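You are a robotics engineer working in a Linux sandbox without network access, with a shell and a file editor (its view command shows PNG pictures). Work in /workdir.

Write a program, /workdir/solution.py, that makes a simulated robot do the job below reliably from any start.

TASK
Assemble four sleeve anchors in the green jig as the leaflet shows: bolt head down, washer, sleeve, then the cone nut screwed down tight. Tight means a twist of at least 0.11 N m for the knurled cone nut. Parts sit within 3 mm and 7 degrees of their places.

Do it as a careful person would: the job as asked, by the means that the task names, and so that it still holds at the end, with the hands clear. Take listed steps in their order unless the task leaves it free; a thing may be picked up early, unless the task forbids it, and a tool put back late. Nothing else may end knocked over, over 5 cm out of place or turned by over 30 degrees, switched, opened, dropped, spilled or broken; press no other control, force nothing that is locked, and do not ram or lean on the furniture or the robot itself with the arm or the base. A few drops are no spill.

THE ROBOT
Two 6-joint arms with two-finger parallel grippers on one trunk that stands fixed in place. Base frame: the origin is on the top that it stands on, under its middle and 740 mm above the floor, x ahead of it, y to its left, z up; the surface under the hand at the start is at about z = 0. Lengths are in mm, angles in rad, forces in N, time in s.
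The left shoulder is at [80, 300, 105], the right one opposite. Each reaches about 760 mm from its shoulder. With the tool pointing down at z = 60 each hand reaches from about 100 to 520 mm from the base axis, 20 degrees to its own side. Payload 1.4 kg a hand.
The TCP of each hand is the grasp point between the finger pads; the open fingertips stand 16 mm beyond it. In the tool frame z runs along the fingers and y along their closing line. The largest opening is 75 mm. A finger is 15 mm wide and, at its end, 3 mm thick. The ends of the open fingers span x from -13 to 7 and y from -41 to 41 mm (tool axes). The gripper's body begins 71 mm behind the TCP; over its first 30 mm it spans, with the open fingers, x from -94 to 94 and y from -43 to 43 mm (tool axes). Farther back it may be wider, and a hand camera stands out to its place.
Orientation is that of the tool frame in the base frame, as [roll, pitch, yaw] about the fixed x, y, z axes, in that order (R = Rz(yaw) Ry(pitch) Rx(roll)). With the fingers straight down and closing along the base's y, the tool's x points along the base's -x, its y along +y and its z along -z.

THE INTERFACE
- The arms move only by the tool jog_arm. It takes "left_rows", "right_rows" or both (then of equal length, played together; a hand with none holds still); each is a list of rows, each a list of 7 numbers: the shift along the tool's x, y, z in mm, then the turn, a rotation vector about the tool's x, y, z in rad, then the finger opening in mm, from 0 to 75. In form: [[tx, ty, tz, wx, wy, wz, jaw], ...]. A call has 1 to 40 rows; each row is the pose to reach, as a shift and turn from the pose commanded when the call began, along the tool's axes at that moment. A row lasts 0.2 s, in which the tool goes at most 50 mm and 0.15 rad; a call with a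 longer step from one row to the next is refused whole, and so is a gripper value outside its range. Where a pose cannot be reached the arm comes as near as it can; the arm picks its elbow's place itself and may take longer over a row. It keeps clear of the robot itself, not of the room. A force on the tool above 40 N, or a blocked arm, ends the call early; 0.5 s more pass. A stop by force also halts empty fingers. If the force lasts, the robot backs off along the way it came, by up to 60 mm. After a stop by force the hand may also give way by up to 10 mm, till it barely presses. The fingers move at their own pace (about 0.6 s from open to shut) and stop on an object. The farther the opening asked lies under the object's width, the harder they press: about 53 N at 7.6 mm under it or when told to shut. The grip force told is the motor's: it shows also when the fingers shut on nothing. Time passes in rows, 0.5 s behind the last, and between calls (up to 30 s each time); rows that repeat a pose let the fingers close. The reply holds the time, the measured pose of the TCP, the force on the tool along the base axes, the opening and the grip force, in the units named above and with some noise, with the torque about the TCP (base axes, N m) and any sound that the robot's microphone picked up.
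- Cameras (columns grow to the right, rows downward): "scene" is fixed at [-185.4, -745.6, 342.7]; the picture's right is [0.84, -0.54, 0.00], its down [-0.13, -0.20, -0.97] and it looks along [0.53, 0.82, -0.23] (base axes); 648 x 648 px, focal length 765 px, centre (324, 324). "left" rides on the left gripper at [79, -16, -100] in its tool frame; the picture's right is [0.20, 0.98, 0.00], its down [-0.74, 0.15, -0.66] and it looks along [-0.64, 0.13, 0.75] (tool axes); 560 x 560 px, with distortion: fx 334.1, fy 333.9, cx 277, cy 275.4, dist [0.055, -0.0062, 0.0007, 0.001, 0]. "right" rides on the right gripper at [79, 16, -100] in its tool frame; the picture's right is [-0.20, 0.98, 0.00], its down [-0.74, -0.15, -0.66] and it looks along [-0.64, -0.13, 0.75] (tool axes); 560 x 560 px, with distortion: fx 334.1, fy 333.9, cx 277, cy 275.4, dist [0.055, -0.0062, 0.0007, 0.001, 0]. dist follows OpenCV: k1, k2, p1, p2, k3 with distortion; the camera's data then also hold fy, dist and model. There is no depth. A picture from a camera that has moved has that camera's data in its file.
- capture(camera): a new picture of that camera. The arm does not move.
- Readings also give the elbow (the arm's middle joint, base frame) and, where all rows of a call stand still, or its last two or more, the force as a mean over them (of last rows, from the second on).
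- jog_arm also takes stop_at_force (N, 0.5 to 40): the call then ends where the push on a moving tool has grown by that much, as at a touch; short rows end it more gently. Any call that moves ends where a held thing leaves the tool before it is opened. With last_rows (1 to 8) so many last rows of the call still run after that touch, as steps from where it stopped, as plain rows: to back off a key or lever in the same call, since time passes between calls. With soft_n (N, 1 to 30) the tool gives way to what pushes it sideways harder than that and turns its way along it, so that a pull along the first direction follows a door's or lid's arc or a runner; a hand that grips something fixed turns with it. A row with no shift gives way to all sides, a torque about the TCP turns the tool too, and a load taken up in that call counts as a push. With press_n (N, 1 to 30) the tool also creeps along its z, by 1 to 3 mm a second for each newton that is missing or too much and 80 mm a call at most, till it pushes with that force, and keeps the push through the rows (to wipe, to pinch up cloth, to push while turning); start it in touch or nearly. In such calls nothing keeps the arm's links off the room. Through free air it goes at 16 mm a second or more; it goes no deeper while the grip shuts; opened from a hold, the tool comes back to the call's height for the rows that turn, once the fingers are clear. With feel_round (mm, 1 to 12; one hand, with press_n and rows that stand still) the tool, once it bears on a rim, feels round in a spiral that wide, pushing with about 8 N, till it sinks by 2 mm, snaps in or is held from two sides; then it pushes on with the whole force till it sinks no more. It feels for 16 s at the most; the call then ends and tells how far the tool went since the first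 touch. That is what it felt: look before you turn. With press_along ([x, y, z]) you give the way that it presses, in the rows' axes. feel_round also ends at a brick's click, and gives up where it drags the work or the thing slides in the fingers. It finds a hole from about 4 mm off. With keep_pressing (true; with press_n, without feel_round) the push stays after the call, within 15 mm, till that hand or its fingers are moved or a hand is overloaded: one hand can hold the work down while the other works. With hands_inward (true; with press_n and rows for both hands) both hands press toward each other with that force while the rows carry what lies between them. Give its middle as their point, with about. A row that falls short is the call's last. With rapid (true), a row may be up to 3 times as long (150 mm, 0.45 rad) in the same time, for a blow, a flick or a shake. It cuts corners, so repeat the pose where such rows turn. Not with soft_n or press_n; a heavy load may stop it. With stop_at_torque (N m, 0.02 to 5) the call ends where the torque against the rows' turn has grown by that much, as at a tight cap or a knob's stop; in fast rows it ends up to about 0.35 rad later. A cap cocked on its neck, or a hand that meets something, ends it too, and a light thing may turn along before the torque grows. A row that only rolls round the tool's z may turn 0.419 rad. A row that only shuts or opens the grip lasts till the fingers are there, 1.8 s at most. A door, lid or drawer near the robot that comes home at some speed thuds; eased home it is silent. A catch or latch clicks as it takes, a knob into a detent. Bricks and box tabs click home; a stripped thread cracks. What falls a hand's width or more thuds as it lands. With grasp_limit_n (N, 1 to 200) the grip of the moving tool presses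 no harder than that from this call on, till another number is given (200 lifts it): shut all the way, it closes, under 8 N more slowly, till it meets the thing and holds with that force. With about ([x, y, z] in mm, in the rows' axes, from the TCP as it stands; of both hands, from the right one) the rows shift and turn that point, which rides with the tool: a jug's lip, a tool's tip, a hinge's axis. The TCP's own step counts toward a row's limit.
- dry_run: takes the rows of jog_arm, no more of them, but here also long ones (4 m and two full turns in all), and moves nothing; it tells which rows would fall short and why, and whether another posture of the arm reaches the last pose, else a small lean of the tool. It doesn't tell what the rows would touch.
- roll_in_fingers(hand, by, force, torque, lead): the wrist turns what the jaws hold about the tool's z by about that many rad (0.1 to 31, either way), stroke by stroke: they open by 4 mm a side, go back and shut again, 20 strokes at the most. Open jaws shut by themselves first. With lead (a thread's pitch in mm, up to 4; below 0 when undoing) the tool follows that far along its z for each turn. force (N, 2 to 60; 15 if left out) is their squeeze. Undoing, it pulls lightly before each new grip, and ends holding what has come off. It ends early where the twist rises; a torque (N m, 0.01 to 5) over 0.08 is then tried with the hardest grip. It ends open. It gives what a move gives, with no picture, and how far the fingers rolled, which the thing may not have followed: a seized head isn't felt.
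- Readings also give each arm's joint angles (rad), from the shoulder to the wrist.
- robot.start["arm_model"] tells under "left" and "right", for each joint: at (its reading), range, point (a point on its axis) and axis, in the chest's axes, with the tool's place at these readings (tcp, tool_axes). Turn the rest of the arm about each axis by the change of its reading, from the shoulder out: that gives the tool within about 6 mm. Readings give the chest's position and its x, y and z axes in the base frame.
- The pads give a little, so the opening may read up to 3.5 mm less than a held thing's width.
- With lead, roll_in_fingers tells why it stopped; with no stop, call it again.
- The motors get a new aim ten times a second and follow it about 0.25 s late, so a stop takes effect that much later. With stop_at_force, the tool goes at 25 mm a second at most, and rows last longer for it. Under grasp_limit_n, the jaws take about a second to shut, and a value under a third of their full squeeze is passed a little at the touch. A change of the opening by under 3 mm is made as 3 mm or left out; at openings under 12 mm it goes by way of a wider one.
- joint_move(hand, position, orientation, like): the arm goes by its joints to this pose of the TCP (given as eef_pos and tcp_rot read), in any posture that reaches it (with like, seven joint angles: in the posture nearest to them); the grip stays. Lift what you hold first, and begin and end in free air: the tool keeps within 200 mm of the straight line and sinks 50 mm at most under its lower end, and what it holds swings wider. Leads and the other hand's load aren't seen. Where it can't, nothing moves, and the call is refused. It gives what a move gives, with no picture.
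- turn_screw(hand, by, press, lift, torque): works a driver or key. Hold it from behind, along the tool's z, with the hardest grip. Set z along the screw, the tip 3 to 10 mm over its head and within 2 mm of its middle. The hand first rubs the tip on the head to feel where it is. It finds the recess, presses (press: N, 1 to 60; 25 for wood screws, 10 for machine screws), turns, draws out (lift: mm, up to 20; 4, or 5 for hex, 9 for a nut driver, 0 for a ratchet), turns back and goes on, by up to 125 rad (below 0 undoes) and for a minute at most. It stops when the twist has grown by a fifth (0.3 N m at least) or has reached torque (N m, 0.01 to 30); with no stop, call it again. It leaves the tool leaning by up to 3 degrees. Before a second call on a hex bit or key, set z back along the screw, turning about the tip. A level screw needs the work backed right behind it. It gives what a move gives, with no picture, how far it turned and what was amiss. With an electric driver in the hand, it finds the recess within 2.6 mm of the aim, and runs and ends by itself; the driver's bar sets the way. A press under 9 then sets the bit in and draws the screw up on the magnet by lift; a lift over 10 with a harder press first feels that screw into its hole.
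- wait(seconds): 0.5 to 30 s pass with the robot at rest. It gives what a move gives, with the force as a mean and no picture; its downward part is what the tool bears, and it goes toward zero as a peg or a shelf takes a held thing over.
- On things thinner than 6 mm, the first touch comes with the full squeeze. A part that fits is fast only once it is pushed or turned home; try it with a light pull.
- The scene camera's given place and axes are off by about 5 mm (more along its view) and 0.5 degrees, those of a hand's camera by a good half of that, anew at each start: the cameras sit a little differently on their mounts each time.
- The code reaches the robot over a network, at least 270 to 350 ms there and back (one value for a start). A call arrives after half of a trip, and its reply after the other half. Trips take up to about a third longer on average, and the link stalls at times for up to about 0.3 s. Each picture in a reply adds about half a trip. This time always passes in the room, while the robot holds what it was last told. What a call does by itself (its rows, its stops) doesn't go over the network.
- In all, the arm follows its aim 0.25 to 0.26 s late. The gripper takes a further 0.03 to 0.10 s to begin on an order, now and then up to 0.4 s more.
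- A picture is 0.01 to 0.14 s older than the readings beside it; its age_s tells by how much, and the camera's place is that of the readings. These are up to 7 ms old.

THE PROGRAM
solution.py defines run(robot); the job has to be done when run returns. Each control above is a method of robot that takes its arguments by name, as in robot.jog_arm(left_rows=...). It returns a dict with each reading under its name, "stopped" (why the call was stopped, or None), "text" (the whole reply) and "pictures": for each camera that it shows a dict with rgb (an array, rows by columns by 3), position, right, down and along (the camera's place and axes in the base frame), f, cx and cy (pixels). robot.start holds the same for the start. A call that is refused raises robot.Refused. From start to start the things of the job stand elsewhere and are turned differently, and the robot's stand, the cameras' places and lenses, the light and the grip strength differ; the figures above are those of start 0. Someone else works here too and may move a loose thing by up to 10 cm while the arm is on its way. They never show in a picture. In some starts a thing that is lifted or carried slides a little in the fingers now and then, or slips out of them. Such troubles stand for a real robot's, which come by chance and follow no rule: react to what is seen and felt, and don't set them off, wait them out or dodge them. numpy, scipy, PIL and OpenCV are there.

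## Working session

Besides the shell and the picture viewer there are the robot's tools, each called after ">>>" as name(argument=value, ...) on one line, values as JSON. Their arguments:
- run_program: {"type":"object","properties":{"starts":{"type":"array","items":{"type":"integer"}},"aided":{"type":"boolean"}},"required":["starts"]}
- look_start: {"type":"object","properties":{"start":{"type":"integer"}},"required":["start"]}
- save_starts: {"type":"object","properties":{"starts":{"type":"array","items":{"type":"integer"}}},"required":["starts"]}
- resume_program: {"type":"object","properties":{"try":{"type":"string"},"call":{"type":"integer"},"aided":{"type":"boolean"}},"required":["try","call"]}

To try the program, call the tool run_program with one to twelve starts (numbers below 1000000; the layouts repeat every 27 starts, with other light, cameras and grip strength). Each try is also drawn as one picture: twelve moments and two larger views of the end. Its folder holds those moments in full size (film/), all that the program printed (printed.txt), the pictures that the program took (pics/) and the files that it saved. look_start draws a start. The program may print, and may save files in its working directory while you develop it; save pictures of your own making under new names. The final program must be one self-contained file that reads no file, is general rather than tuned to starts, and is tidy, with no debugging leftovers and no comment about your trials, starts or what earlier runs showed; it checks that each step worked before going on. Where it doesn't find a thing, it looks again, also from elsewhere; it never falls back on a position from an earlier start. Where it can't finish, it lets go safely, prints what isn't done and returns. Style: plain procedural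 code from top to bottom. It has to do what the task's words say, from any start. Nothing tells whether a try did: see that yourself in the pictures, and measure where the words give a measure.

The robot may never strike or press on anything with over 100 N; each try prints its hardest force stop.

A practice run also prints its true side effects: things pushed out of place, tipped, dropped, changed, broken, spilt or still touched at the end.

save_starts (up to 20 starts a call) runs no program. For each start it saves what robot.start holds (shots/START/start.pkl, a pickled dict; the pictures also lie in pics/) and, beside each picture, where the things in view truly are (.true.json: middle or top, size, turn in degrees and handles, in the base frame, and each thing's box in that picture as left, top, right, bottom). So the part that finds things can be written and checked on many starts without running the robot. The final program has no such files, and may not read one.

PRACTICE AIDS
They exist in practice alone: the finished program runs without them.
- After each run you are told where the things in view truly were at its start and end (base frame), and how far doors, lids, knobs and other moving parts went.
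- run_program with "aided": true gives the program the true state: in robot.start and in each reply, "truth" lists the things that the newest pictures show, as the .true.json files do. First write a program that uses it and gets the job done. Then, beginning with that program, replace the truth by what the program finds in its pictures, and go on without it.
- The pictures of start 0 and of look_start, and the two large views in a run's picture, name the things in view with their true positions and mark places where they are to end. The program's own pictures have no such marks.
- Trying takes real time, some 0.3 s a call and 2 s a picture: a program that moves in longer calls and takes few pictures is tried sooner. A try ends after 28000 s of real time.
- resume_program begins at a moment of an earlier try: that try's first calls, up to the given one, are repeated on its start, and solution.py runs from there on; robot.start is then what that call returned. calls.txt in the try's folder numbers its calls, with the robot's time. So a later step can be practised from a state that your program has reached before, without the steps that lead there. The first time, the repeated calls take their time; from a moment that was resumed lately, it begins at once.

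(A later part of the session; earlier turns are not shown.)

```bash
cd /workdir && cat src/p2_vision.py
```

```text
# ---------------------------------------------------------------- shapes
# A shape has straight edges, rings and round walls that show in pictures, and convex solids that hide them.

def solid(corners):
    corners = np.array(corners, float)
    middle = corners.mean(0)
    return dict(planes=np.unique(np.round(ConvexHull(corners).equations, 5), axis=0), corners=corners,
                middle=middle, radius=np.linalg.norm(corners - middle, axis=1).max())


def polygon(radius, z, sides, x=0.0, y=0.0, phase=0.0):
    angle = phase + np.arange(sides) * 2 * np.pi / sides
    return np.c_[x + radius * np.cos(angle), y + radius * np.sin(angle), np.full(sides, z)]


def hexagon(across, z, x=0.0):
    return polygon(across / np.sqrt(3), z, 6, x, phase=30 * DEG)


def rectangle(length, width, z, y=0.0):
    return np.array([[1, 1, 0], [-1, 1, 0], [-1, -1, 0], [1, -1, 0]]) * [length / 2, width / 2, 0] + [0, y, z]


def edge(a, b, step):
    """Points along a straight edge, each with its direction."""
    a, b = np.array(a, float), np.array(b, float)
    count = max(int(np.linalg.norm(b - a) / step), 1)
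    share = np.linspace(0, 1, count + 2)[1:-1, None]
    return np.c_[a + share * (b - a), np.tile(unit(b - a), (count, 1))]


def loop(corners, step):
    return np.vstack([edge(a, b, step) for a, b in zip(corners, np.roll(corners, -1, 0))])


def ring(radius, z, count, x=0.0, y=0.0):
    return np.c_[polygon(radius, z, count, x, y), polygon(1, 0, count, phase=np.pi / 2)]


def turned(profile, x=0.0, y=0.0):
    return solid(np.vstack([polygon(radius, z, 16, x, y) for radius, z in profile]))


def slab(length, width, low, high, y=0.0, step=5.0):
    under, over = rectangle(length, width, low, y), rectangle(length, width, high, y)
    return [loop(under, step), loop(over, step)], solid(np.vstack([under, over]))


def shape(edges, solids, walls=(), dark=False):
    return dict(edges=np.vstack(edges), solids=solids, walls=walls, dark=dark)


LEAN = 20 * DEG
SOCKETS = (-75.0, -25.0, 25.0, 75.0)
PEGS = (-85.5, -28.5, 28.5, 85.5)
DIM = dict(jl=209.05, jw=68.9, j0=2.95, j1=19.75, floor=20.55, rim=28.0,
           rl=230., rw=120., r0=2.6, r1=11.7, bl=220.4, bw=39.9, b0=12., b1=28., by=32., hole=12.,
           sl=229.3, sw=118.7, s0=1.7, s1=12., pr=4.9, pt=3.9, p1=30.5, p2=17.7, py=31.8,
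           head=8., af=19., shank=6., neck=79., tip=4.6, top=80.4,
           wr=14.82, wb=6.53, w0=0.4, w1=4., sr=8.85, sb=6.53, sl0=0., sl1=57.9, se=8.8,
           n0=7.43, n1=9.17, nk=8., nb=6.13, nz0=0., nz1=20.1, nb0=6.5)


def make_shapes(d):
    edges, plate = slab(d["jl"], d["jw"], d["j0"], d["j1"])
    solids = [plate]
    for x in SOCKETS:
        loops = [hexagon(32.2, d["rim"], x), hexagon(32.2, d["floor"], x),
                 hexagon(22.45, d["rim"], x), hexagon(19.7, d["floor"], x)]
        edges += [loop(corners, 3.2) for corners in loops]
        solids += [solid(np.vstack([corners[[k - 1, k]] for corners in loops])) for k in range(6)]
    jig = shape(edges, solids, dark=True)

    edges, plate = slab(d["rl"], d["rw"], d["r0"], d["r1"])
    more, bar = slab(d["bl"], d["bw"], d["b0"], d["b1"], d["by"])
    rack = shape(edges + more + [ring(d["hole"], d["b1"], 20, x, 32) for x in PEGS], [plate, bar], dark=True)

    edges, plate = slab(d["sl"], d["sw"], d["s0"], d["s1"])
    pegs = [(x, y, top) for x in PEGS for y, top in ((d["py"], d["p1"]), (-d["py"], d["p2"]))]
    board = shape(edges + [ring(d["pt"], top, 10, x, y) for x, y, top in pegs],
                  [plate] + [turned([(d["pr"], 12), (d["pr"], top - 1), (d["pt"], top)], x, y) for x, y, top in pegs],
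                  [(x, y, d["pr"], 13, d["pr"], top - 1, 3) for x, y, top in pegs], dark=True)

    under, over = hexagon(d["af"], 0), hexagon(d["af"], d["head"])
    bolt = shape([loop(under, 2.1), loop(over, 2.1), ring(d["tip"], d["top"], 20)]
                 + [edge(a, b, 2.5) for a, b in zip(under, over)],
                 [solid(np.vstack([under, over])), turned([(d["shank"], 8), (d["shank"], d["neck"]), (d["tip"], d["top"])])],
                 [(0, 0, d["shank"], 12, d["shank"], 77, 22)])
    washer = shape([ring(d["wr"], d["w0"], 36), ring(d["wr"], d["w1"], 36), ring(d["wb"], 4, 18), ring(d["wb"], 0, 18)],
                   [turned([(d["wr"], 0), (d["wr"], 4)])])
    sleeve = shape([ring(radius, z, 24) for radius in (d["se"], d["sb"]) for z in (d["sl0"], d["sl1"])],
                   [turned([(d["sr"] - 0.2, d["sl0"]), (d["sr"] - 0.2, d["sl1"])])], [(0, 0, d["sr"], 2, d["sr"], 56, 20)])
    nut = shape([ring(d["n0"], d["nz0"], 24), ring(d["nb0"], d["nz0"], 18), ring(d["n1"], d["nz1"], 26), ring(d["nb"], d["nz1"], 20)],
                [turned([(d["n0"], d["nz0"]), (d["n1"], d["nk"]), (d["n1"], d["nz1"])])],
                [(0, 0, d["n0"], d["nz0"], d["n1"], d["nk"], 6), (0, 0, d["n1"], d["nk"], d["n1"], d["nz1"], 8)])
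    return dict(jig=jig, rack=rack, board=board, bolt=bolt, washer=washer, sleeve=sleeve, nut=nut)


SHAPES = make_shapes(DIM)

# Cuts through a finger: z, then x of its back and its front, then y of its inner and its outer face.
FINGER = np.array([[15.3, -6.5, 6.3, 0, 3], [-12, -30, 6, 1, 7.6], [-40, -55, 7, 2, 19.2], [-66, -92, 8, 2, 31]])
FINGER_EDGES = np.vstack([edge([5.67, 3.15, 13.63], [5.86, 7.55, -11.89], 2), edge([5.86, 7.55, -11.89], [6.08, 19.1, -40], 2.2),
                          edge([-6.79, -0.33, 14.42], [-55.11, 2.5, -40], 4.5), edge([6.51, 0.51, 16.43], [-6.79, -0.33, 14.42], 4),
                          edge([5.67, 3.15, 13.63], [6.51, 0.51, 16.43], 3)])


def gripper_solids(opening, grow):
    solids = [solid(grid([-95, 22], [-75, 75], [-100, -64]))]
    for sign in (1, -1):
        cuts = [grid([back - grow, front + grow], sign * (opening / 2 + np.array([inner - grow, outer + grow])),
                     [z + grow * (z > 0)]) for z, back, front, inner, outer in FINGER]
        solids += [solid(np.vstack(cuts[:2])), solid(np.vstack(cuts[1:]))]
    return solids


def fixture_pose(name):
    return flat_pose(*world["state"][SLOT[name]])


def hidden(points, eye, solids):
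    """Which points the solids hide from the eye."""
    length = np.linalg.norm(eye - points, axis=1)
    way, out = unit(eye - points), np.zeros(len(points), bool)
    for body in solids:
        near = np.flatnonzero(np.linalg.norm(np.cross(body["middle"] - points, way), axis=1) < body["radius"])
        if len(near):
            planes = body["planes"]
            rate = way[near] @ planes[:, :3].T
            rate = np.where(np.abs(rate) < 1e-9, 1e-9, rate)
            cut = -(points[near] @ planes[:, :3].T + planes[:, 3] + 0.05) / rate
            enter = np.maximum(np.where(rate < 0, cut, -1e9).max(1), 0.6)
            out[near] |= enter < np.minimum(np.where(rate > 0, cut, 1e9).min(1), length[near])
    return out


def contour(form, eye):
    """The edges of a shape, and the outlines of its round walls as seen from the eye."""
    edges = [form["edges"]]
    for x, y, r0, z0, r1, z1, count in form["walls"]:
        slope, away = (r1 - r0) / (z1 - z0), np.hypot(eye[0] - x, eye[1] - y)
        share = (r0 + slope * (eye[2] - z0)) / max(away, 1e-6)
        if abs(share) < 0.95:
            for sign in (1, -1):
                angle = np.arctan2(eye[1] - y, eye[0] - x) + sign * np.arccos(share)
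                out = np.array([np.cos(angle), np.sin(angle), 0])
                a, b = out * r0 + [x, y, z0], out * r1 + [x, y, z1]
                edges.append(edge(a, b, np.linalg.norm(b - a) / (count + 0.5)))
    return np.vstack(edges)


# ---------------------------------------------------------------- pictures

def project(view, points):
    """Pixels of points that are given in the camera's frame."""
    depth = np.maximum(points[..., 2], 1.0)
    x, y = np.clip(points[..., 0] / depth, -1.6, 1.6), np.clip(points[..., 1] / depth, -1.6, 1.6)
    k1, k2, p1, p2, k3 = view["dist"]
    r = x * x + y * y
    scale = 1 + r * (k1 + r * (k2 + r * k3))
    return np.stack([view["f"] * (x * scale + 2 * p1 * x * y + p2 * (r + 2 * x * x)) + view["cx"],
                     view["fy"] * (y * scale + p1 * (r + 2 * y * y) + 2 * p2 * x * y) + view["cy"]], -1)


def in_picture(view, points, pixels, border=4):
    size = np.array(view["rgb"].shape[1::-1])
    return (points[..., 2] > 20) & (pixels > border).all(-1) & (pixels < size - 1 - border).all(-1)


def packed(image):
    """An image in steps of 1/128, which takes little memory."""
    return np.uint16(image * 128 + 0.5)


def sample(image, pixels):
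    flat = pixels.reshape(-1, 2).astype(np.float32)
    padded = np.vstack([flat, np.zeros((-len(flat) % 1024 or 1024 * (len(flat) == 0), 2), np.float32)])
    values = cv2.remap(image, padded.reshape(-1, 1024, 2), None, cv2.INTER_LINEAR, borderMode=cv2.BORDER_REPLICATE)
    values = values.reshape((-1,) + image.shape[2:])[:len(flat)].reshape(pixels.shape[:-1] + image.shape[2:])
    return values / np.float32(128) if image.dtype == np.uint16 else values


def make_view(hand, picture):
    """A picture, with the arm's state and with what is needed to measure in it. Its lowest part shows only the gripper."""
    rgb = np.array(picture["rgb"][:400])
    tone = cv2.GaussianBlur(np.sqrt(rgb.astype(np.float32) + 8) * 16, (0, 0), 0.6)
    view = dict(hand=hand, rgb=rgb, f=picture["f"], fy=picture.get("fy", picture["f"]), cx=picture["cx"], cy=picture["cy"],
                dist=picture.get("dist", np.zeros(5)), q=arms[hand]["q"], opening=arms[hand]["opening"],
                held=arms[hand]["held"], tone=packed(tone), soft=packed(cv2.GaussianBlur(tone, (0, 0), 1.3)))
    view["gripper"] = gripper_solids(view["opening"], 0.9)
    view["mount"] = camera_mount(hand, arm_error(hand))
    view["pose"] = true_pose(hand) @ view["mount"]
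    return view


def visible_edges(view, form, T, screens):
    """The edges of a shape at T (in the camera's frame) that show: points, pixels and normals.

    screens lists (solids, pose in the camera's frame) of all else that may be in the way.
    """
    eye = inv(T)[:3, 3]
    edges = contour(form, eye)
    points = apply(T, edges[:, :3])
    pixels = project(view, points)
    along = project(view, points + 0.5 * edges[:, 3:] @ T[:3, :3].T) - pixels
    keep = in_picture(view, points, pixels) & (np.linalg.norm(along, axis=1) > 0.12)
    for solids, pose in [(form["solids"], T)] + screens:
        if keep.any():
            back = inv(pose)
            keep[keep] = ~hidden(apply(back, points[keep]), back[:3, 3], solids)
    return edges[keep, :3], pixels[keep], unit(along[keep])[:, ::-1] * [1, -1]


def nearest_edges(image, pixels, normals, reach, rising=False):
    """How far along each normal the picture has an edge (with rising: from dark to light), and how strong it is."""
    steps = np.arange(-reach - 1.5, reach + 1.51, 0.5)
    line = pixels[:, None] + steps[None, :, None] * normals[:, None]
    profile = sum(sample(image, line + k * (normals[:, ::-1] * [1, -1])[:, None]) for k in (-1, 0, 1)) / 3
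    slope = profile[:, 3:] - profile[:, :-3]
    slope = (slope[:, 1:] + slope[:, :-1]) / 2
    slope, steps = np.linalg.norm(np.maximum(slope, 0) if rising else slope, axis=2), steps[2:-2]
    peak = (slope[:, 1:-1] >= slope[:, :-2]) & (slope[:, 1:-1] > slope[:, 2:])
    best = np.argmax(peak * slope[:, 1:-1] ** (0.5 if reach <= 3.5 else 1) * np.exp(-(steps[1:-1] / reach) ** 2), 1) + 1
    row = np.arange(len(pixels))
    a, b, c = slope[row, best - 1], slope[row, best], slope[row, best + 1]
    found = peak[row, best - 1]
    return np.where(found, steps[best] + 0.25 * (a - c) / np.minimum(a - 2 * b + c, -1e-6), reach), b * found


def rays(view, pixels):
    """The directions of pixels in the camera's frame."""
    K = np.array([[view["f"], 0, view["cx"]], [0, view["fy"], view["cy"]], [0, 0, 1]])
    flat = cv2.undistortPoints(np.array(pixels, float).reshape(-1, 1, 2), K, np.array(view["dist"], float))[:, 0]
    return unit(np.c_[flat, np.ones(len(flat))])


def covers(view, solids, T, pixels):
    """Which pixels the solids at T (in the camera's frame) cover."""
    return hidden(local_points(T, rays(view, pixels) * 2000), inv(T)[:3, 3], solids)


def match_edges(view, form, T, screens, reach):
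    """Pair a shape's edges with the picture's. From afar only its outline is paired, which can't be mistaken."""
    points, pixels, normals = visible_edges(view, form, T, screens)
    if reach > 3.5 and len(points):
        behind, ahead = (covers(view, form["solids"], T, pixels + side * normals) for side in (-1.5, 1.5))
        points, pixels, normals = (a[~(behind & ahead)] for a in (points, pixels, normals * (1 - 2 * ahead[:, None])))
    offset, strength = nearest_edges(view["tone"], pixels, normals, reach, reach > 3.5 and form["dark"])
    weight = np.clip(strength / 12, 0, 1) ** 2
    return dict(points=points, seen=pixels + offset[:, None] * normals, normals=normals, weight=weight,
                good=np.clip(strength / 9, 0, 1) * np.exp(-0.5 * (offset / 0.8) ** 2))


def edge_equations(view, match, pose_of, guess, reach):
    """Normal equations for the unknowns behind pose_of, which gives a shape's pose in the camera's frame."""
    poses = pose_of(guess + np.vstack([0 * guess, np.eye(len(guess)) * 1e-4]))
    miss = ((match["seen"] - project(view, apply(poses, match["points"]))) * match["normals"]).sum(-1)
    rate = (miss[0] - miss[1:]) / 1e-4
    weight = match["weight"] / (1 + (miss[0] / max(reach / 4, 0.45)) ** 2) ** (1 if reach > 2 else 2) / max(reach / 2, 1)
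    return rate * weight @ rate.T, rate @ (weight * miss[0])


def solve_edges(terms, spread, reaches, guess=None):
    """Fit unknowns with the prior covariance spread to edges. Each term is (view, shape, pose_of, screens).

    Gives the unknowns, their covariance and the last matches.
    """
    prior = np.linalg.inv(spread)
    guess = np.zeros(len(spread)) if guess is None else guess
    for reach in reaches:
        matches = [match_edges(view, form, pose_of(guess), screens, reach) for view, form, pose_of, screens in terms]
        for _ in range(2):
            H, b = prior.copy(), -prior @ guess
            for (view, _, pose_of, _), match in zip(terms, matches):
                if len(match["points"]):
                    more, pull = edge_equations(view, match, pose_of, guess, reach)
                    H, b = H + more, b + pull
            guess = guess + np.linalg.solve(H, b)
    return guess, np.linalg.inv(H), matches


def quality(matches):
    good = np.concatenate([match["good"] for match in matches])
    return good.sum() / (len(good) + 6)


def edge_strength(view, pixels, normals):
    """How steeply the picture changes at some pixels, along some directions."""
    across = (sample(view["soft"], pixels + normals) - sample(view["soft"], pixels - normals)) / 2
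    return np.sqrt(np.einsum("...c,...c", across, across))


def outline_scores(view, form, poses, typical, screens):
    """How well the picture's edges follow a shape at each of many poses near the typical one."""
    points, _, normals = visible_edges(view, form, typical, screens)
    return np.sqrt(edge_strength(view, project(view, apply(poses, points)), normals)).sum(-1) / (len(points) + 6)


def best_fit(terms, spread, reaches, guess=None, rounds=3):
    """As solve_edges, but a fit that is only fair is tried again from the likeliest poses around it."""
    prior = np.linalg.inv(spread)

    def merit(fit):
        return sum(match["good"].sum() for match in fit[2]) - 0.3 * fit[0] @ prior @ fit[0]

    best = solve_edges(terms, spread, reaches, guess)
    for _ in range(rounds):
        if not 0.36 < quality(best[2]) < 0.8:
            break
        count = sum(len(match["good"]) for match in best[2])
        scatter = np.linalg.inv((np.linalg.inv(best[1]) - prior) * len(spread) ** 0.5 / count / 4 + prior)
        starts = best[0] + world["random"].normal(size=(400, len(spread))) @ np.linalg.cholesky((scatter + scatter.T) / 2).T
        scores = sum(outline_scores(view, form, pose_of(starts), pose_of(best[0]), screens) for view, form, pose_of, screens in terms)
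        fit = max((solve_edges(terms, spread, (3.4, 2.4, 1.6, 1.6), start) for start in starts[np.argsort(-scores)[:2]]), key=merit)
        if merit(fit) < merit(best) + 0.02 * count and quality(best[2]) > 0.66:
            break
        best = max(best, fit, key=merit)
    return best


def screens_for(view, camera, skip=None):
    """The gripper, the parts and the fixtures, but for skip, as they stand in the camera's frame."""
    tool = inv(view["mount"])
    screens = [(view["gripper"], tool)]
    if view["held"] is not None and view["held"] is not skip:
        screens.append((SHAPES[view["held"]["kind"]]["solids"], tool @ view["held"]["grip"]))
    if camera is not None:
        screens += [(SHAPES[part["kind"]]["solids"], inv(camera) @ part["pose"]) for part in world["parts"]
                    if part is not skip and part["pose"] is not None]
        screens += [(SHAPES[name]["solids"], inv(camera) @ fixture_pose(name)) for name in FIXTURES
                    if name in world["found"] and name != skip]
    return screens
```

```bash
cd /workdir && cat src/p2b_locate.py
```

```text
# ---------------------------------------------------------------- calibration from pictures

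JITTER = np.diag(np.r_[np.full(3, 0.3), np.full(3, 0.13 * DEG), np.full(9, 1e-4)] ** 2)
PLATES = {"jig": (210, 70, 14), "rack": (230, 120, 9), "board": (230, 120, 9)}


def absorb(rate, prior, step, posterior):
    """Kalman update from a fit whose unknowns depend on the calibration by rate. Parts follow their fixtures."""
    gain = world["spread"] @ rate.T @ np.linalg.inv(prior)
    before = {name: fixture_pose(name) for name in world["found"]}
    world["state"] = world["state"] + gain @ step
    for part in world["parts"]:
        if part["pose"] is not None:
            nearest = min(before, key=lambda name: np.linalg.norm(before[name][:2, 3] - part["pose"][:2, 3]))
            nearest = nearest if part["socket"] is None else "jig"
            part["pose"] = fixture_pose(nearest) @ inv(before[nearest]) @ part["pose"]
    spread = world["spread"] - gain @ (prior - posterior) @ gain.T
    world["spread"] = (spread + spread.T) / 2


def calibrate_mount(view):
    """Find how the camera sits on the gripper, from the outlines of the open fingers."""
    hand, edges = view["hand"], []
    for sign in (1, -1):
        finger = (FINGER_EDGES + [0, view["opening"] / 2, 0, 0, 0, 0]) * [1, sign, 1, 1, sign, 1]
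        inner_face_shows = view["opening"] / 2 - sign * CAMERA_MOUNT[hand][1, 3] > 20
        edges.append(finger[(FINGER_EDGES[:, 0] > 5) | inner_face_shows])
    form, slots = shape(edges, []), SLOT[hand][MOUNT]
    mount = camera_mount(hand, arm_error(hand))

    def pose_of(step):
        return inv(mount @ nudged(np.eye(4), step, np.zeros(3)))

    shifts = np.pad(grid(*[np.arange(-8, 8.1)] * 3), ((0, 0), (0, 3)))
    shifts = shifts[(np.abs(shifts[:, :3]) <= 3.5 * np.sqrt(np.diag(world["spread"]))[slots[:3]]).all(1)]
    guess = shifts[outline_scores(view, form, pose_of(shifts), pose_of(np.zeros(6)), []).argmax()]
    rate = np.eye(len(world["state"]))[slots]
    prior = rate @ world["spread"] @ rate.T + np.diag(np.r_[np.full(3, 0.15), np.full(3, 1e-4)] ** 2)
    step, posterior, matches = solve_edges([(view, form, pose_of, [])], prior, (3, 2, 1.6, 1.6), guess)
    if quality(matches) > 0.35:
        absorb(rate, prior, step, posterior)
    return quality(matches) > 0.35


def modelled_camera(view, state):
    error = state[..., SLOT[view["hand"]]]
    return modelled_pose(view["hand"], view["q"], error) @ camera_mount(view["hand"], error)


def camera_prior(view):
    """The camera's pose by the calibration, and how its errors and the fixtures' depend on that."""
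    count = len(world["state"])
    camera = modelled_camera(view, world["state"])
    rate = np.vstack([gap(camera, modelled_camera(view, world["state"] + np.eye(count) * 1e-5)).T / 1e-5, np.eye(count)[48:]])
    return camera, rate, rate @ world["spread"] @ rate.T + JITTER


def fixture_term(view, name, camera, centre=0.0):
    """The unknowns are the errors of the camera's pose and of the fixtures' places, counted from centre."""
    place, slots = world["state"][SLOT[name]], SLOT[name] - 42

    def pose_of(step):
        step = step + centre
        return inv(nudged(camera, step, camera[:3, 3])) @ flat_pose(*np.moveaxis(place + step[..., slots], -1, 0))

    return view, SHAPES[name], pose_of, screens_for(view, camera, name)


def reaches_from(pixels):
    widest = np.clip(pixels, 2.6, 20)
    return [*np.geomspace(widest, 1.6, int(np.log(widest / 1.6) / 0.45) + 2), 1.6]


def doubt_in_pixels(term, prior):
    """How many points of a term's edges show, and how far they may lie from where they are expected."""
    view, form, pose_of, screens = term
    points = visible_edges(view, form, pose_of(np.zeros(len(prior))), screens)[0]
    if len(points) == 0:
        return 0, 0.0
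    steps = np.vstack([np.zeros(len(prior)), np.linalg.cholesky(prior).T * 1e-3])
    pixels = project(view, apply(pose_of(steps), points[::5]))
    return len(points), np.median(np.sqrt(((pixels[1:] - pixels[0]) ** 2).sum((0, 2)))) * 1e3


def clear_of(view, screens):
    """Where some solids, each with its pose in the camera's frame, leave a picture free."""
    rows, columns = view["rgb"].shape[:2]
    far = rays(view, grid(np.arange(1.5, columns, 4), np.arange(1.5, rows, 4))) * 2000
    covered = np.zeros(len(far), bool)
    for solids, pose in screens:
        covered |= hidden(local_points(pose, far), inv(pose)[:3, 3], solids)
    covered = cv2.dilate(covered.reshape(columns // 4, -1).T.astype(np.float32), np.ones((3, 3)))
    return 1 - cv2.resize(covered, (columns, rows))


def free_pixels(view):
    """Where the gripper and what it holds leave the picture free."""
    if "free" not in view:
        view["free"] = clear_of(view, screens_for(view, None))
    return view["free"]


def colour_maps(view):
    """Logarithms: brightness, how green (as against purple), and how blue (as against orange)."""
    red, green, blue = np.moveaxis(np.log(cv2.GaussianBlur(view["rgb"].astype(np.float32), (0, 0), 1.0) + 6), 2, 0)
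    return np.dstack([(red + green + blue) / 3, 2 * green - red - blue, blue - red])


def seen_at(view, camera, points):
    """The colours that the picture has at points of the room, and which of these show."""
    local = local_points(camera, points)
    pixels = project(view, local)
    return sample(colour_maps(view), pixels), in_picture(view, local, pixels, 1) & (sample(free_pixels(view), pixels) > 0.9)


def plate_guesses(view, name, camera):
    """The likeliest places (x, y, yaw) of a fixture's plate, from its rim in a top view of the table."""
    length, width, height = PLATES[name]
    steps = np.arange(-420, 421, 3.0)
    points = np.c_[grid(steps, steps) + camera[:2, 3], np.full(len(steps) ** 2, height)]
    colours, shows = seen_at(view, camera, points)
    shows &= np.linalg.norm(points[:, :2] - camera[:2, 3], axis=1) < 2 * camera[2, 3]
    if world["leaflet"] is not None:
        shows &= local_points(world["leaflet"], points)[:, 0] < 0
    unlike = (colours @ ([0.3, -1, -0.5] if name == "jig" else [1, 1.5, 0])).reshape(len(steps), -1).astype(np.float32)
    slopes = np.array([cv2.Sobel(unlike, -1, *way) / 8 for way in ((0, 1), (1, 0))])
    slopes *= cv2.erode(shows.reshape(unlike.shape).astype(np.float32), np.ones((3, 3))) / (np.hypot(*slopes) + 0.05)
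    cells, guesses = grid(*[np.arange(-147, 148, 3.0)] * 2), []
    for yaw in np.arange(0, np.pi, 3 * DEG):
        axes = spin(Z, yaw)[:2, :2]
        outside = np.abs(cells @ axes) - [length / 2, width / 2]
        rim = np.exp(-0.5 * (outside / 3.5) ** 2) * (outside[:, ::-1] < 0) * np.sign(cells @ axes) * [1.4, 1]
        score = 0
        for axis, weights in zip(axes.T, rim.T):
            across = np.tensordot(axis, slopes, 1) ** 3 / ((slopes ** 2).sum(0) + 1e-6)
            score += cv2.filter2D(across.astype(np.float32), -1, weights.reshape(99, 99).astype(np.float32),
                                  borderType=cv2.BORDER_CONSTANT)
        guesses.append((score.max() / np.abs(rim).sum(), *points[score.argmax(), :2], yaw))
    chosen = []
    for score, *place in sorted(guesses, reverse=True):
        apart = [np.hypot(*np.subtract(place, other)[:2]) > 25 or abs(wrap(place[2] - other[2], np.pi)) > 0.25 for other in chosen]
        if score > 0.1 and all(apart):
            chosen.append(np.array(place))
    return chosen[:3]


def search_fixture(view, names, camera, fit):
    """Look all over the picture for one of some fixtures that have the same plate, given the fit so far.

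    Gives its name, the unknowns of its fit and whether enough of it shows to place it anew; or None.
    """
    best, found = 0.5, None
    for place in plate_guesses(view, names[0], nudged(camera, fit["step"], camera[:3, 3])):
        if best > 0.76 or any(np.linalg.norm(place[:2] - world["state"][SLOT[other]][:2]) < 80 for other in fit["names"]):
            continue
        for name, turn in [(name, turn) for name in names for turn in (0, np.pi)][:1 if "jig" in names else 4]:
            slots, loose, centre = SLOT[name] - 42, fit["posterior"].copy(), fit["step"].copy()
            loose[slots], loose[:, slots] = 0, 0
            loose[slots, slots] = np.array([60, 60, 0.5]) ** 2
            centre[slots] = place + [0, 0, turn] - world["state"][SLOT[name]]
            centre[slots[2]] = wrap(centre[slots[2]], np.pi if name == "jig" else 2 * np.pi)
            step, _, (match,) = best_fit([fixture_term(view, name, camera, centre)], loose, reaches_from(20))
            rim = match["points"][match["good"] > 0.4, :2] / PLATES[name][:2] * 2
            ends, sides = ((rim > 0.97).sum(0) >= 4) * 1 + ((rim < -0.97).sum(0) >= 4)
            if quality([match]) > best:
                best = quality([match])
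                found = name, centre + step, best > 0.72 and ends > 0 and ends + sides >= (4 if name == "board" else 2 + (best < 0.78))
    return found


def fit_fixtures(view, names, camera, prior, guess):
    """Fit the named fixtures together. Gives None unless the picture bears them all out."""
    step, posterior, matches = solve_edges([fixture_term(view, name, camera) for name in names], prior, (2.4, 1.6, 1.6), guess)
    qualities = [quality([match]) for match in matches]
    if min(qualities) > 0.45 and step @ np.linalg.solve(prior, step) < 60:
        return dict(names=names, step=step, posterior=posterior, qualities=qualities)
    return None


def locate(view, search=False, learn=True):
    """Fit the camera and the fixtures to a picture; with learn, correct the calibration by it.

    With search, fixtures that are unknown or not where they were are looked for all over the picture.
    """
    hand = view["hand"]
    view["mount"] = camera_mount(hand, arm_error(hand))
    camera, rate, prior = camera_prior(view)
    fit, due = dict(names=[], step=np.zeros(len(prior)), posterior=prior, qualities=[]), []
    shown = {name: doubt_in_pixels(fixture_term(view, name, camera), prior) for name in sorted(world["found"])}
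    for name in sorted(shown, key=lambda name: -shown[name][0] / (shown[name][1] + 2)):
        term = fixture_term(view, name, camera, fit["step"])
        count, doubt = doubt_in_pixels(term, fit["posterior"])
        if count >= (25 if fit["names"] else 50):
            due.append(name)
            step, _, matches = best_fit([term], fit["posterior"], reaches_from(2.5 * doubt))
            if quality(matches) > np.interp(doubt, [1.5, 4, 12], [0.45, 0.66, 0.76]):
                fit = fit_fixtures(view, fit["names"] + [name], camera, prior, fit["step"] + step) or fit
    for alike in (("jig",), ("rack", "board")) if search else ():
        found = None if all(name in fit["names"] for name in alike) else search_fixture(view, alike, camera, fit)
        if found is None or found[0] in fit["names"]:
            continue
        (name, step, sure), slots = found, SLOT[found[0]] - 42
        tried = fit_fixtures(view, fit["names"] + [name], camera, prior, step) if name in world["found"] else None
        if tried is not None and tried["qualities"][-1] > 0.68:
            fit = tried
        elif sure:
            place_fixture(name, world["state"][SLOT[name]] + step[slots])
            camera, rate, prior = camera_prior(view)
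            step[slots] = 0
            fit = fit_fixtures(view, fit["names"] + [name], camera, prior, step) or dict(names=[], step=0 * step, posterior=prior)
        else:
            world["hints"].append((world["state"][SLOT[name]] + step[slots])[:2])
    view.update(pose=nudged(camera, fit["step"], camera[:3, 3]), fixtures=fit["names"],
                missed=[name for name in due if name not in fit["names"]])
    if learn:
        absorb(rate, prior, fit["step"], fit["posterior"])
        view["mount"] = camera_mount(hand, arm_error(hand))
        arms[hand]["fix"] = inv(modelled_pose(hand, view["q"], arm_error(hand))) @ view["pose"] @ inv(view["mount"])
    return fit


def loosen(shift):
    """Allow for the fixtures having been nudged."""
    world["spread"][48:, 48:] += np.diag(np.tile([shift, shift, shift / 100], 3) ** 2)


def place_fixture(name, place):
    """Note where a fixture now stands. What was on it has gone along."""
    slots, before = SLOT[name], fixture_pose(name)
    world["state"][slots] = place
    for part in world["parts"]:
        if part["pose"] is not None and (np.abs(local_points(before, part["pose"][:3, 3])[:2]) * 2 < PLATES[name][:2]).all():
            part["pose"] = fixture_pose(name) @ inv(before) @ part["pose"]
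    world["spread"][slots], world["spread"][:, slots] = 0, 0
    world["spread"][slots, slots] = np.array([60, 60, 0.5]) ** 2
    world["found"].add(name)



def find_leaflet(views):
    """Find the leaflet's stand: paper on its face, and wood before it and beside it."""
    slope, across, up = spin(Y, LEAN), np.linspace(-195, 195, 27), np.linspace(5, 130, 9)
    paper = np.vstack([grid([0], across, [3, 9, 25, 60]), grid([0], [-204, -195, 195, 204], up)]) @ slope.T
    wood = np.vstack([grid([-3, -9, -20], across, [0]), grid([0], [-225, -216, 216, 225], up) @ slope.T])
    points, signs = np.vstack([paper, wood]), np.r_[np.ones(len(paper)), -np.ones(len(wood))]
    maps = [np.clip((colour_maps(view)[..., 2] + 0.24) / 0.08, -1, 1) * (view["rgb"].min(2) < 235) * free_pixels(view) for view in views]
    place, scatter = np.array([430.0, 0, 0]), np.array([70, 220, 0.25])
    for count in (6000, 2500, 1500, 800, 500, 300, 300):
        places = place + np.vstack([np.zeros(3), world["random"].normal(size=(count - 1, 3))]) * scatter
        scores, room = np.zeros(count), apply(flat_pose(*places.T), points)
        for view, paperness in zip(views, maps):
            local = local_points(view["pose"], room)
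            pixels = project(view, local)
            near = np.linalg.norm(local, axis=-1) < 2 * view["pose"][2, 3]
            scores += (sample(paperness.astype(np.float32), pixels) * in_picture(view, local, pixels) * near) @ signs
        place, scatter = places[scores.argmax()], scatter * [0.48, 0.42, 0.52]
    if scores.max() > 100:
        world["leaflet"] = flat_pose(*place)
    return scores.max()
```

```bash
cd /workdir && cat src/p2c_parts.py
```

```text
# ---------------------------------------------------------------- parts in pictures

KINDS = ("bolt", "washer", "sleeve", "nut")
LENGTH = {"bolt": 80.4, "washer": 4.0, "sleeve": 58.0, "nut": 20.0}
RADIUS = {"bolt": 6.0, "washer": 14.9, "sleeve": 8.85, "nut": 9.17}
SURE = 0.66                                                             # the quality of a fit that leaves no doubt
FULL_COUNT = {"bolt": 100, "washer": 80, "sleeve": 100, "nut": 80}      # edge points that show of a whole part
SEAT = {"bolt": 20.55, "washer": 28.55, "sleeve": 32.55, "nut": 90.2}   # the height of its lower end in the jig
RIM, BOLT_TIP = 28.0, SEAT["bolt"] + LENGTH["bolt"]
TABLE = grid(np.arange(120, 391, 10.0), np.arange(-340, 341, 10.0))     # places where a part might be set down
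TOPS = {"jig": [(0, 105, 35, 20.0)], "rack": [(0, 115, 60, 12.0), (32, 110, 20, 28.0)], "board": [(0, 115, 60, 12.0)]}
STAND = [turned([(58, 0), (58, 150)]), solid(grid([-46, 46], [-106, 106], [0, 6]))]   # an arm's foot and its plate
LEAFLET = solid(np.vstack([grid([-5, 200], [-220, 220], [0]), grid([92], [-220, 220], [270])]))


def support(points):
    """The height of what lies under points: the table, or a fixture's top."""
    height = np.zeros(len(points))
    for name in world["found"]:
        local = local_points(fixture_pose(name), points)
        for y, a, b, top in TOPS[name]:
            height[(np.abs(local[:, 0]) < a) & (np.abs(local[:, 1] - y) < b)] = top
    return height


def middle(kind, pose):
    return spot(pose, [0, 0, LENGTH[kind] / 2])


def tilt_of(pose):
    """In degrees: 0 for a part that stands upright, 90 if it lies, 180 if it stands on its head."""
    return float(np.arccos(np.clip(pose[2, 2], -1, 1)) / DEG)


def turned_over(kind, pose):
    return pose @ frame(spin(X, np.pi), [0, 0, LENGTH[kind]])


def socket_pose(socket, height):
    return fixture_pose("jig") @ frame(p=[SOCKETS[socket], 0, height])


def stack_of(socket):
    return {part["kind"]: part for part in world["parts"] if part["socket"] == socket}


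def lying_pose(kind):
    """A part on its side, with its middle over the origin."""
    droop, high = (2.8 * DEG, 9.9) if kind == "bolt" else (0.0, RADIUS[kind])
    return frame(spin(Y, np.pi / 2 + droop), [-LENGTH[kind] / 2, 0, high])


def along_axis(kind, centre, axis, toward=X):
    """The poses of a part with its middle and its axis as given, and with its x as near as can be to a direction."""
    y = unit(np.cross(axis, toward + [2e-4, 3e-4, 5e-4]))
    return frame(np.stack([np.cross(y, axis), y, axis], -1), centre - axis * LENGTH[kind] / 2)


def laid_flat(kind, pose):
    """The pose of a part that stands or lies flat on what is under it, nearest to a given one."""
    centre, axis = middle(kind, pose), pose[:3, 2]
    if abs(axis[2]) > 0.7 or kind == "washer":
        rest = along_axis(kind, Z * LENGTH[kind] / 2, Z * np.copysign(1, axis[2]), pose[:3, 0])
    else:
        rest = frame(spin(Z, np.arctan2(axis[1], axis[0]))) @ lying_pose(kind)
    return shifted(rest, np.r_[centre[:2], support(centre[None])])


def part_term(view, kind, pose, skip=None):
    back, pivot = inv(view["pose"]), middle(kind, pose)
    return view, SHAPES[kind], lambda step: back @ nudged(pose, step, pivot), screens_for(view, view["pose"], skip)


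def fit_part(views, kind, pose, shift, skip=None, lean=0.4 * DEG, rise=0.6):
    """Fit a part near a pose to pictures. Gives its pose, the fit's quality and the share of it that shows."""
    terms = [part_term(view, kind, pose, skip) for view in views]
    counts = [len(visible_edges(view, form, pose_of(np.zeros(6)), screens)[0]) for view, form, pose_of, screens in terms]
    terms = [term for term, count in zip(terms, counts) if count >= 18]
    if not terms:
        return pose, 0.0, 0.0
    scale = max(view["f"] / np.linalg.norm(view["pose"][:3, 3] - pose[:3, 3]) for view, *_ in terms)
    spread, along = np.diag(np.array([shift, shift, rise, lean, lean, 8 * DEG]) ** 2), np.outer(pose[:3, 2], pose[:3, 2])
    spread[3:, 3:] = (np.eye(3) - along) @ spread[3:, 3:] @ (np.eye(3) - along) + along * (8 * DEG if kind == "bolt" else 1e-3) ** 2
    doubt = max(shift, rise)
    step, _, matches = best_fit(terms, spread, reaches_from(2 * doubt * scale), rounds=int(doubt > 1))
    return nudged(pose, step, middle(kind, pose)), quality(matches), sum(counts) / FULL_COUNT[kind]


def fit_every_way(views, kind, pose, shift, skip=None, **freedom):
    """As fit_part, but a nut may also have its cone at the other end, and a bolt's head may be turned."""
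    best = fit_part(views, kind, pose, shift, skip, **freedom)
    others = {"nut": [turned_over(kind, best[0])], "bolt": best[0] @ frame(spin(Z, np.array([20, -20]) * DEG))}
    bias = 0.07 if kind == "nut" and skip is not None else 0.02
    for pose in others.get(kind, []) if best[2] > 0.5 else []:
        best = max(best, fit_part(views, kind, pose, 1.5, skip, **freedom), key=lambda fit: fit[1] + bias * (fit is best))
    return best


def traces(view):
    """For each pixel how much it speaks for a steel part that is not known, how much for a brass one, and whether it can."""
    if "signs" not in view:
        bright, green, blue = np.moveaxis(colour_maps(view), 2, 0)
        wood_bright, wood_blue = (cv2.medianBlur(np.uint8(np.clip(layer * 40 + shift, 0, 255)), 81) / 40 - shift / 40
                                  for layer, shift in ((bright, 0), (blue, 128)))
        stands_out = np.maximum(np.minimum(blue - wood_blue - 0.1, blue + 0.42) / 0.12,
                                np.minimum(np.abs(bright - wood_bright) - 0.25, blue + 0.2) / 0.1)
        steel, brass = np.minimum(stands_out, (0.22 - green) / 0.08), np.minimum((green - 0.2) / 0.12, (-0.5 - blue) / 0.2)
        sharp = cv2.morphologyEx(bright, cv2.MORPH_GRADIENT, np.ones((5, 5))) / 0.2 - 1
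        back = inv(view["pose"])
        table = clear_of(view, [(SHAPES[name]["solids"], back @ fixture_pose(name)) for name in world["found"]])
        others = [(STAND, back @ frame(p=foot * [1, 1, 0])) for foot in (arms["left"]["foot"], arms["right"]["foot"])]
        others += [([LEAFLET], back @ world["leaflet"])] if world["leaflet"] is not None else []
        steel = np.clip(np.maximum(steel, np.minimum(sharp * table, 1 - brass)), 0, 1)
        signs = np.dstack([steel, np.clip(brass, 0, 1), np.ones_like(steel)])
        view["signs"] = packed(signs * (free_pixels(view) * clear_of(view, others))[..., None])
    known = [(SHAPES[part["kind"]]["solids"], inv(view["pose"]) @ part["pose"]) for part in world["parts"] if part["pose"] is not None]
    return np.uint16(view["signs"] * clear_of(view, known)[..., None])


def places_with_traces(views, kind):
    """The points over the table where at least two pictures have traces of a kind of part, the plainest first."""
    points = grid(np.arange(-20, 600, 4.0), np.arange(-720, 720, 4.0), [0.0])
    points[:, 2] = support(points) + (3 if kind == "washer" else 12)
    sums = np.zeros((len(points), 3))
    for view in views:
        near = np.flatnonzero(np.linalg.norm(points - view["pose"][:3, 3], axis=1) < 1.7 * view["pose"][2, 3])
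        local = local_points(view["pose"], points[near])
        pixels = project(view, local)
        sums[near] += sample(cv2.GaussianBlur(view["traces"], (0, 0), 5), pixels) * in_picture(view, local, pixels)[:, None]
    scores, places = sums[:, int(kind == "sleeve")] / (sums[:, 2] + 0.3) * (sums[:, 2] > 1.2), []
    scores -= 1.5 * cv2.blur(scores.reshape(-1, 360), (21, 21)).ravel()     # what is much larger is no part
    while scores.max() > 0.13 and len(places) < 10:
        places.append(points[scores.argmax()])
        scores[np.linalg.norm(points - places[-1], axis=1) < 22] = 0
    return places


def pose_scores(views, kind, centres, axes):
    """How well the pictures show a part at each of many places: its outline, and traces of it within."""
    inner = PART_BALLS[kind][:, :3]
    sums = np.zeros((4, len(centres)))
    for view in views:
        signs, toward = view["traces"], view["pose"][:3, 3] - centres
        poses = inv(view["pose"]) @ along_axis(kind, centres, axes, toward)
        for sign in (1, -1):
            eye, some = np.array([200.0, 0, 200 * sign]), (toward * axes).sum(1) * sign >= 0
            edges = contour(SHAPES[kind], eye)[::2]
            edges = edges[~hidden(edges[:, :3], eye, SHAPES[kind]["solids"])]
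            points = apply(poses[some], edges[:, :3])
            pixels = project(view, points)
            along = project(view, points + 0.5 * edges[:, 3:] @ np.swapaxes(poses[some, :3, :3], 1, 2)) - pixels
            weight = sample(signs, pixels)[..., 2] * in_picture(view, points, pixels) * np.linalg.norm(along, axis=-1)
            strength = np.sqrt(edge_strength(view, pixels, unit(along)[..., ::-1] * [1, -1]))
            sums[:2, some] += [(strength * weight).mean(1), weight.mean(1)]
        points = apply(poses, inner)
        pixels = project(view, points)
        within = (sample(signs, pixels) * in_picture(view, points, pixels)[..., None]).mean(1)
        sums[2:] += [within[:, int(kind == "sleeve")], within[:, 2]]
    return sums[0] / (sums[1] + 0.3) * (0.25 + sums[2] / (sums[3] + 0.5))


def likely_poses(views, kind, place):
    """The best standing, lying and leaning pose of a part near a place, by a search that closes in on each."""
    rng, poses = world["random"], []
    for squash, count in (([0, 0, 1], 500), ([1, 1, 0], 1500), ([1, 1, 1], 1500)):
        axes = unit(rng.normal(size=(count, 3)) * squash)
        centres = place + rng.normal(size=(count, 3)) * 7 + axes * rng.uniform(-0.5, 0.5, (count, 1)) * LENGTH[kind]
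        low = np.abs(axes[:, 2]) * LENGTH[kind] / 2 + np.hypot(*axes.T[:2]) * RADIUS[kind]
        centres[:, 2] = support(place[None]) * (rng.random(count) < 0.7) + low + rng.uniform(0, 8, count) * all(squash)
        for scatter in (4.0, 3.0, 2.2, 1.6, 1.1, 0.7):
            best = np.repeat(np.argsort(-pose_scores(views, kind, centres, axes))[:round(8 * scatter)], round(36 / scatter))
            noise = rng.normal(size=(2, len(best), 3)) * scatter * rng.random((len(best), 1))
            centres = centres[best] + noise[0] + axes[best] * rng.normal(size=(len(best), 1)) * scatter * LENGTH[kind] / 60
            axes = unit(axes[best] + noise[1] * squash * 2 / max(LENGTH[kind], 2 * RADIUS[kind]))
        scores = pose_scores(views, kind, centres, axes)
        poses.append((scores.max(), along_axis(kind, centres[scores.argmax()], axes[scores.argmax()])))
    return [pose for score, pose in poses if score > max(0.7 * max(score for score, _ in poses), 1.0)]


def fit_stray(views, kind, pose):
    """Fit a part that may rest in any way. It is taken to rest flat if that fits about as well."""
    free = fit_every_way(views, kind, pose, 1.5, lean=4 * DEG, rise=1.5)
    flat = fit_every_way(views, kind, laid_flat(kind, free[0]), 1.5)
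    pose, good, shown = flat if flat[1] > free[1] - 0.04 else free
    return turned_over(kind, pose) if kind in ("washer", "sleeve") and pose[2, 2] < 0 else pose, good, shown


def is_free(kind, pose):
    """Whether no known part stands in the room that a loose part at this pose needs. An empty socket may look like a nut."""
    def core(kind, pose):
        return apply(pose, np.outer(np.linspace(0.15, 0.85, 6), Z * LENGTH[kind]))

    if min(np.linalg.norm(middle(kind, pose) - socket_pose(socket, 18)[:3, 3]) for socket in range(4)) < 14:
        return False
    return all(np.linalg.norm(core(kind, pose)[:, None] - core(part["kind"], part["pose"]), axis=2).min() > 11
               for part in world["parts"] if part["pose"] is not None)


def add_part(kind, pose, socket=None):
    world["parts"].append(dict(kind=kind, pose=pose, socket=socket, rested=[]))


def forget(part):
    world["parts"] = [other for other in world["parts"] if other is not part]


def count_of(kind):
    return sum(part["kind"] == kind for part in world["parts"])


def usual_places(kind):
    """Where a part of a kind is apt to be: in the rack, or next on a stack in the jig. Gives poses and sockets."""
    places = []
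    if kind in ("bolt", "washer") and "rack" in world["found"]:
        y, z = (32.0, 12.0) if kind == "bolt" else (-32.0, 21.0)
        places += [(fixture_pose("rack") @ frame(p=[x, y, z]), None) for x in PEGS]
    for socket in range(4 * ("jig" in world["found"])):
        if len(stack_of(socket)) == KINDS.index(kind):
            heights = np.arange(SEAT[kind], BOLT_TIP, 3) if kind == "nut" else [SEAT[kind]]
            places += [(socket_pose(socket, height), socket) for height in heights]
    return places


def views_of(views, place, most=4):
    """The pictures that show a place best."""
    def distance(view):
        local = local_points(view["pose"], place[None])
        pixels = project(view, local)
        shows = in_picture(view, local, pixels, 12)[0] and sample(free_pixels(view), pixels)[0] > 0.9
        return np.linalg.norm(local) if shows else np.inf

    return [view for view in sorted(views, key=distance)[:most] if distance(view) < 1.8 * view["pose"][2, 3]]


def find_usual(views, kind):
    """Add the parts of a kind that stand where they are apt to be."""
    fits = [(*fit_part(views_of(views, pose[:3, 3]), kind, pose, 0.7), socket) for pose, socket in usual_places(kind)]
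    for pose, good, shown, socket in sorted(fits, key=lambda fit: -fit[1]):
        say("usual", kind, round(good, 2), round(shown, 1), socket)
        vacant = is_free(kind, pose) if socket is None else kind not in stack_of(socket)
        if count_of(kind) < 4 and good > 0.52 and shown > 0.6 and vacant:
            add_part(kind, pose, socket)


def could_rest(kind, pose):
    """Whether a part at a pose would bear on something, without reaching into it but for the holes of the jig and the rack."""
    points, radii = apply(pose, PART_BALLS[kind][:, :3]), PART_BALLS[kind][:, 3]
    holes = [spot(fixture_pose(name), [x, y, 0]) for name, row, y in (("jig", SOCKETS, 0), ("rack", PEGS, 32))
             if name in world["found"] for x in row]
    clear = np.min([block_distance(box, points) for box in things(pegs=False)] + [points[:, 2]], 0) - radii
    in_hole = (np.linalg.norm(points[:, None, :2] - np.array(holes)[:, :2], axis=2).min(1) < 14) & (points[:, 2] > 12)
    return -2.5 < np.where(in_hole, np.maximum(clear, 0), clear).min() < 3


def find_strays(views, kind, fresh):
    """Add the parts of a kind that rest anywhere, in any way. Only places that the fresh pictures show are tried.

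    Gives the poses that fit fairly but not well enough to be sure.
    """
    doubts = []
    for view in views:
        view["traces"] = traces(view)
    for place in places_with_traces(views, kind):
        some = views_of(views, place)
        if count_of(kind) == 4 or len(some) < 2 or not views_of(fresh, place):
            continue
        fits = [fit_stray(some, kind, pose) for pose in likely_poses(some, kind, place)]
        for pose, good, shown in sorted(fits, key=lambda fit: -fit[1] * min(fit[2], 1.6) ** 0.3):
            flat = np.abs(pose[:3, 3] - laid_flat(kind, pose)[:3, 3]).max() < 3.5
            if good > SURE and shown > 1.5 and flat and is_free(kind, pose) and count_of(kind) < 4:
                say("stray", kind, round(good, 2), round(shown, 1), pose[2, 2].round(2), middle(kind, pose).round())
                add_part(kind, pose)
            elif shown > 0.6 and (good > SURE or good > 0.45 and could_rest(kind, pose)):
                doubts.append((good, pose))
    return [pose for _, pose in sorted(doubts, key=lambda doubt: -doubt[0])]


def find_parts(views, kind, fresh):
    """Add the parts of a kind that the pictures show, till there are four. Gives the poses that are in doubt."""
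    before, doubts = None, []
    if count_of(kind) < 4:
        find_usual(views, kind)
    while before != count_of(kind) < 4:
        before, doubts = count_of(kind), find_strays(views, kind, fresh)
    return doubts


def fit_grip(view, part, shift, pitch, turn=0.0):
    """Fit a held part to a picture, maybe turned about its axis. Gives its pose in the tool's frame and the fit's quality."""
    grip, back, pivot = part["grip"] @ frame(spin(Z, turn)), inv(view["mount"]), np.array([0, 0, 8.0])
    axes = np.eye(6)
    axes[3:, 3:] = np.c_[np.cross(Y, grip[:3, 2]), Y, grip[:3, 2]]
    sizes = np.array([shift, 0.35, shift, 0.6 * DEG, pitch, 6 * DEG if part["kind"] == "bolt" else 1e-3])
    term = view, SHAPES[part["kind"]], lambda step: back @ nudged(grip, step, pivot), screens_for(view, None, part)
    step, _, matches = best_fit([term], axes * sizes ** 2 @ axes.T + 1e-6 * np.eye(6), reaches_from(5 * shift))
    return nudged(grip, step, pivot), quality(matches)


def find_bare_table(views):
    """Which places of TABLE have only wood around them in some picture."""
    bare = np.zeros(len(TABLE), bool)
    for view in views:
        colours, shows = seen_at(view, view["pose"], np.pad(TABLE, ((0, 0), (0, 1))))
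        plain = shows & (support(np.pad(TABLE, ((0, 0), (0, 1)))) == 0)
        if plain.sum() > 150:
            unlike = colours - np.median(colours[plain], 0)
            bare |= plain & (np.abs(unlike + [0.15, 0, 0]) < [0.5, 0.12, 0.17]).all(1)
    return np.array([bare[np.linalg.norm(TABLE - place, axis=1) < 32].all() for place in TABLE])
```

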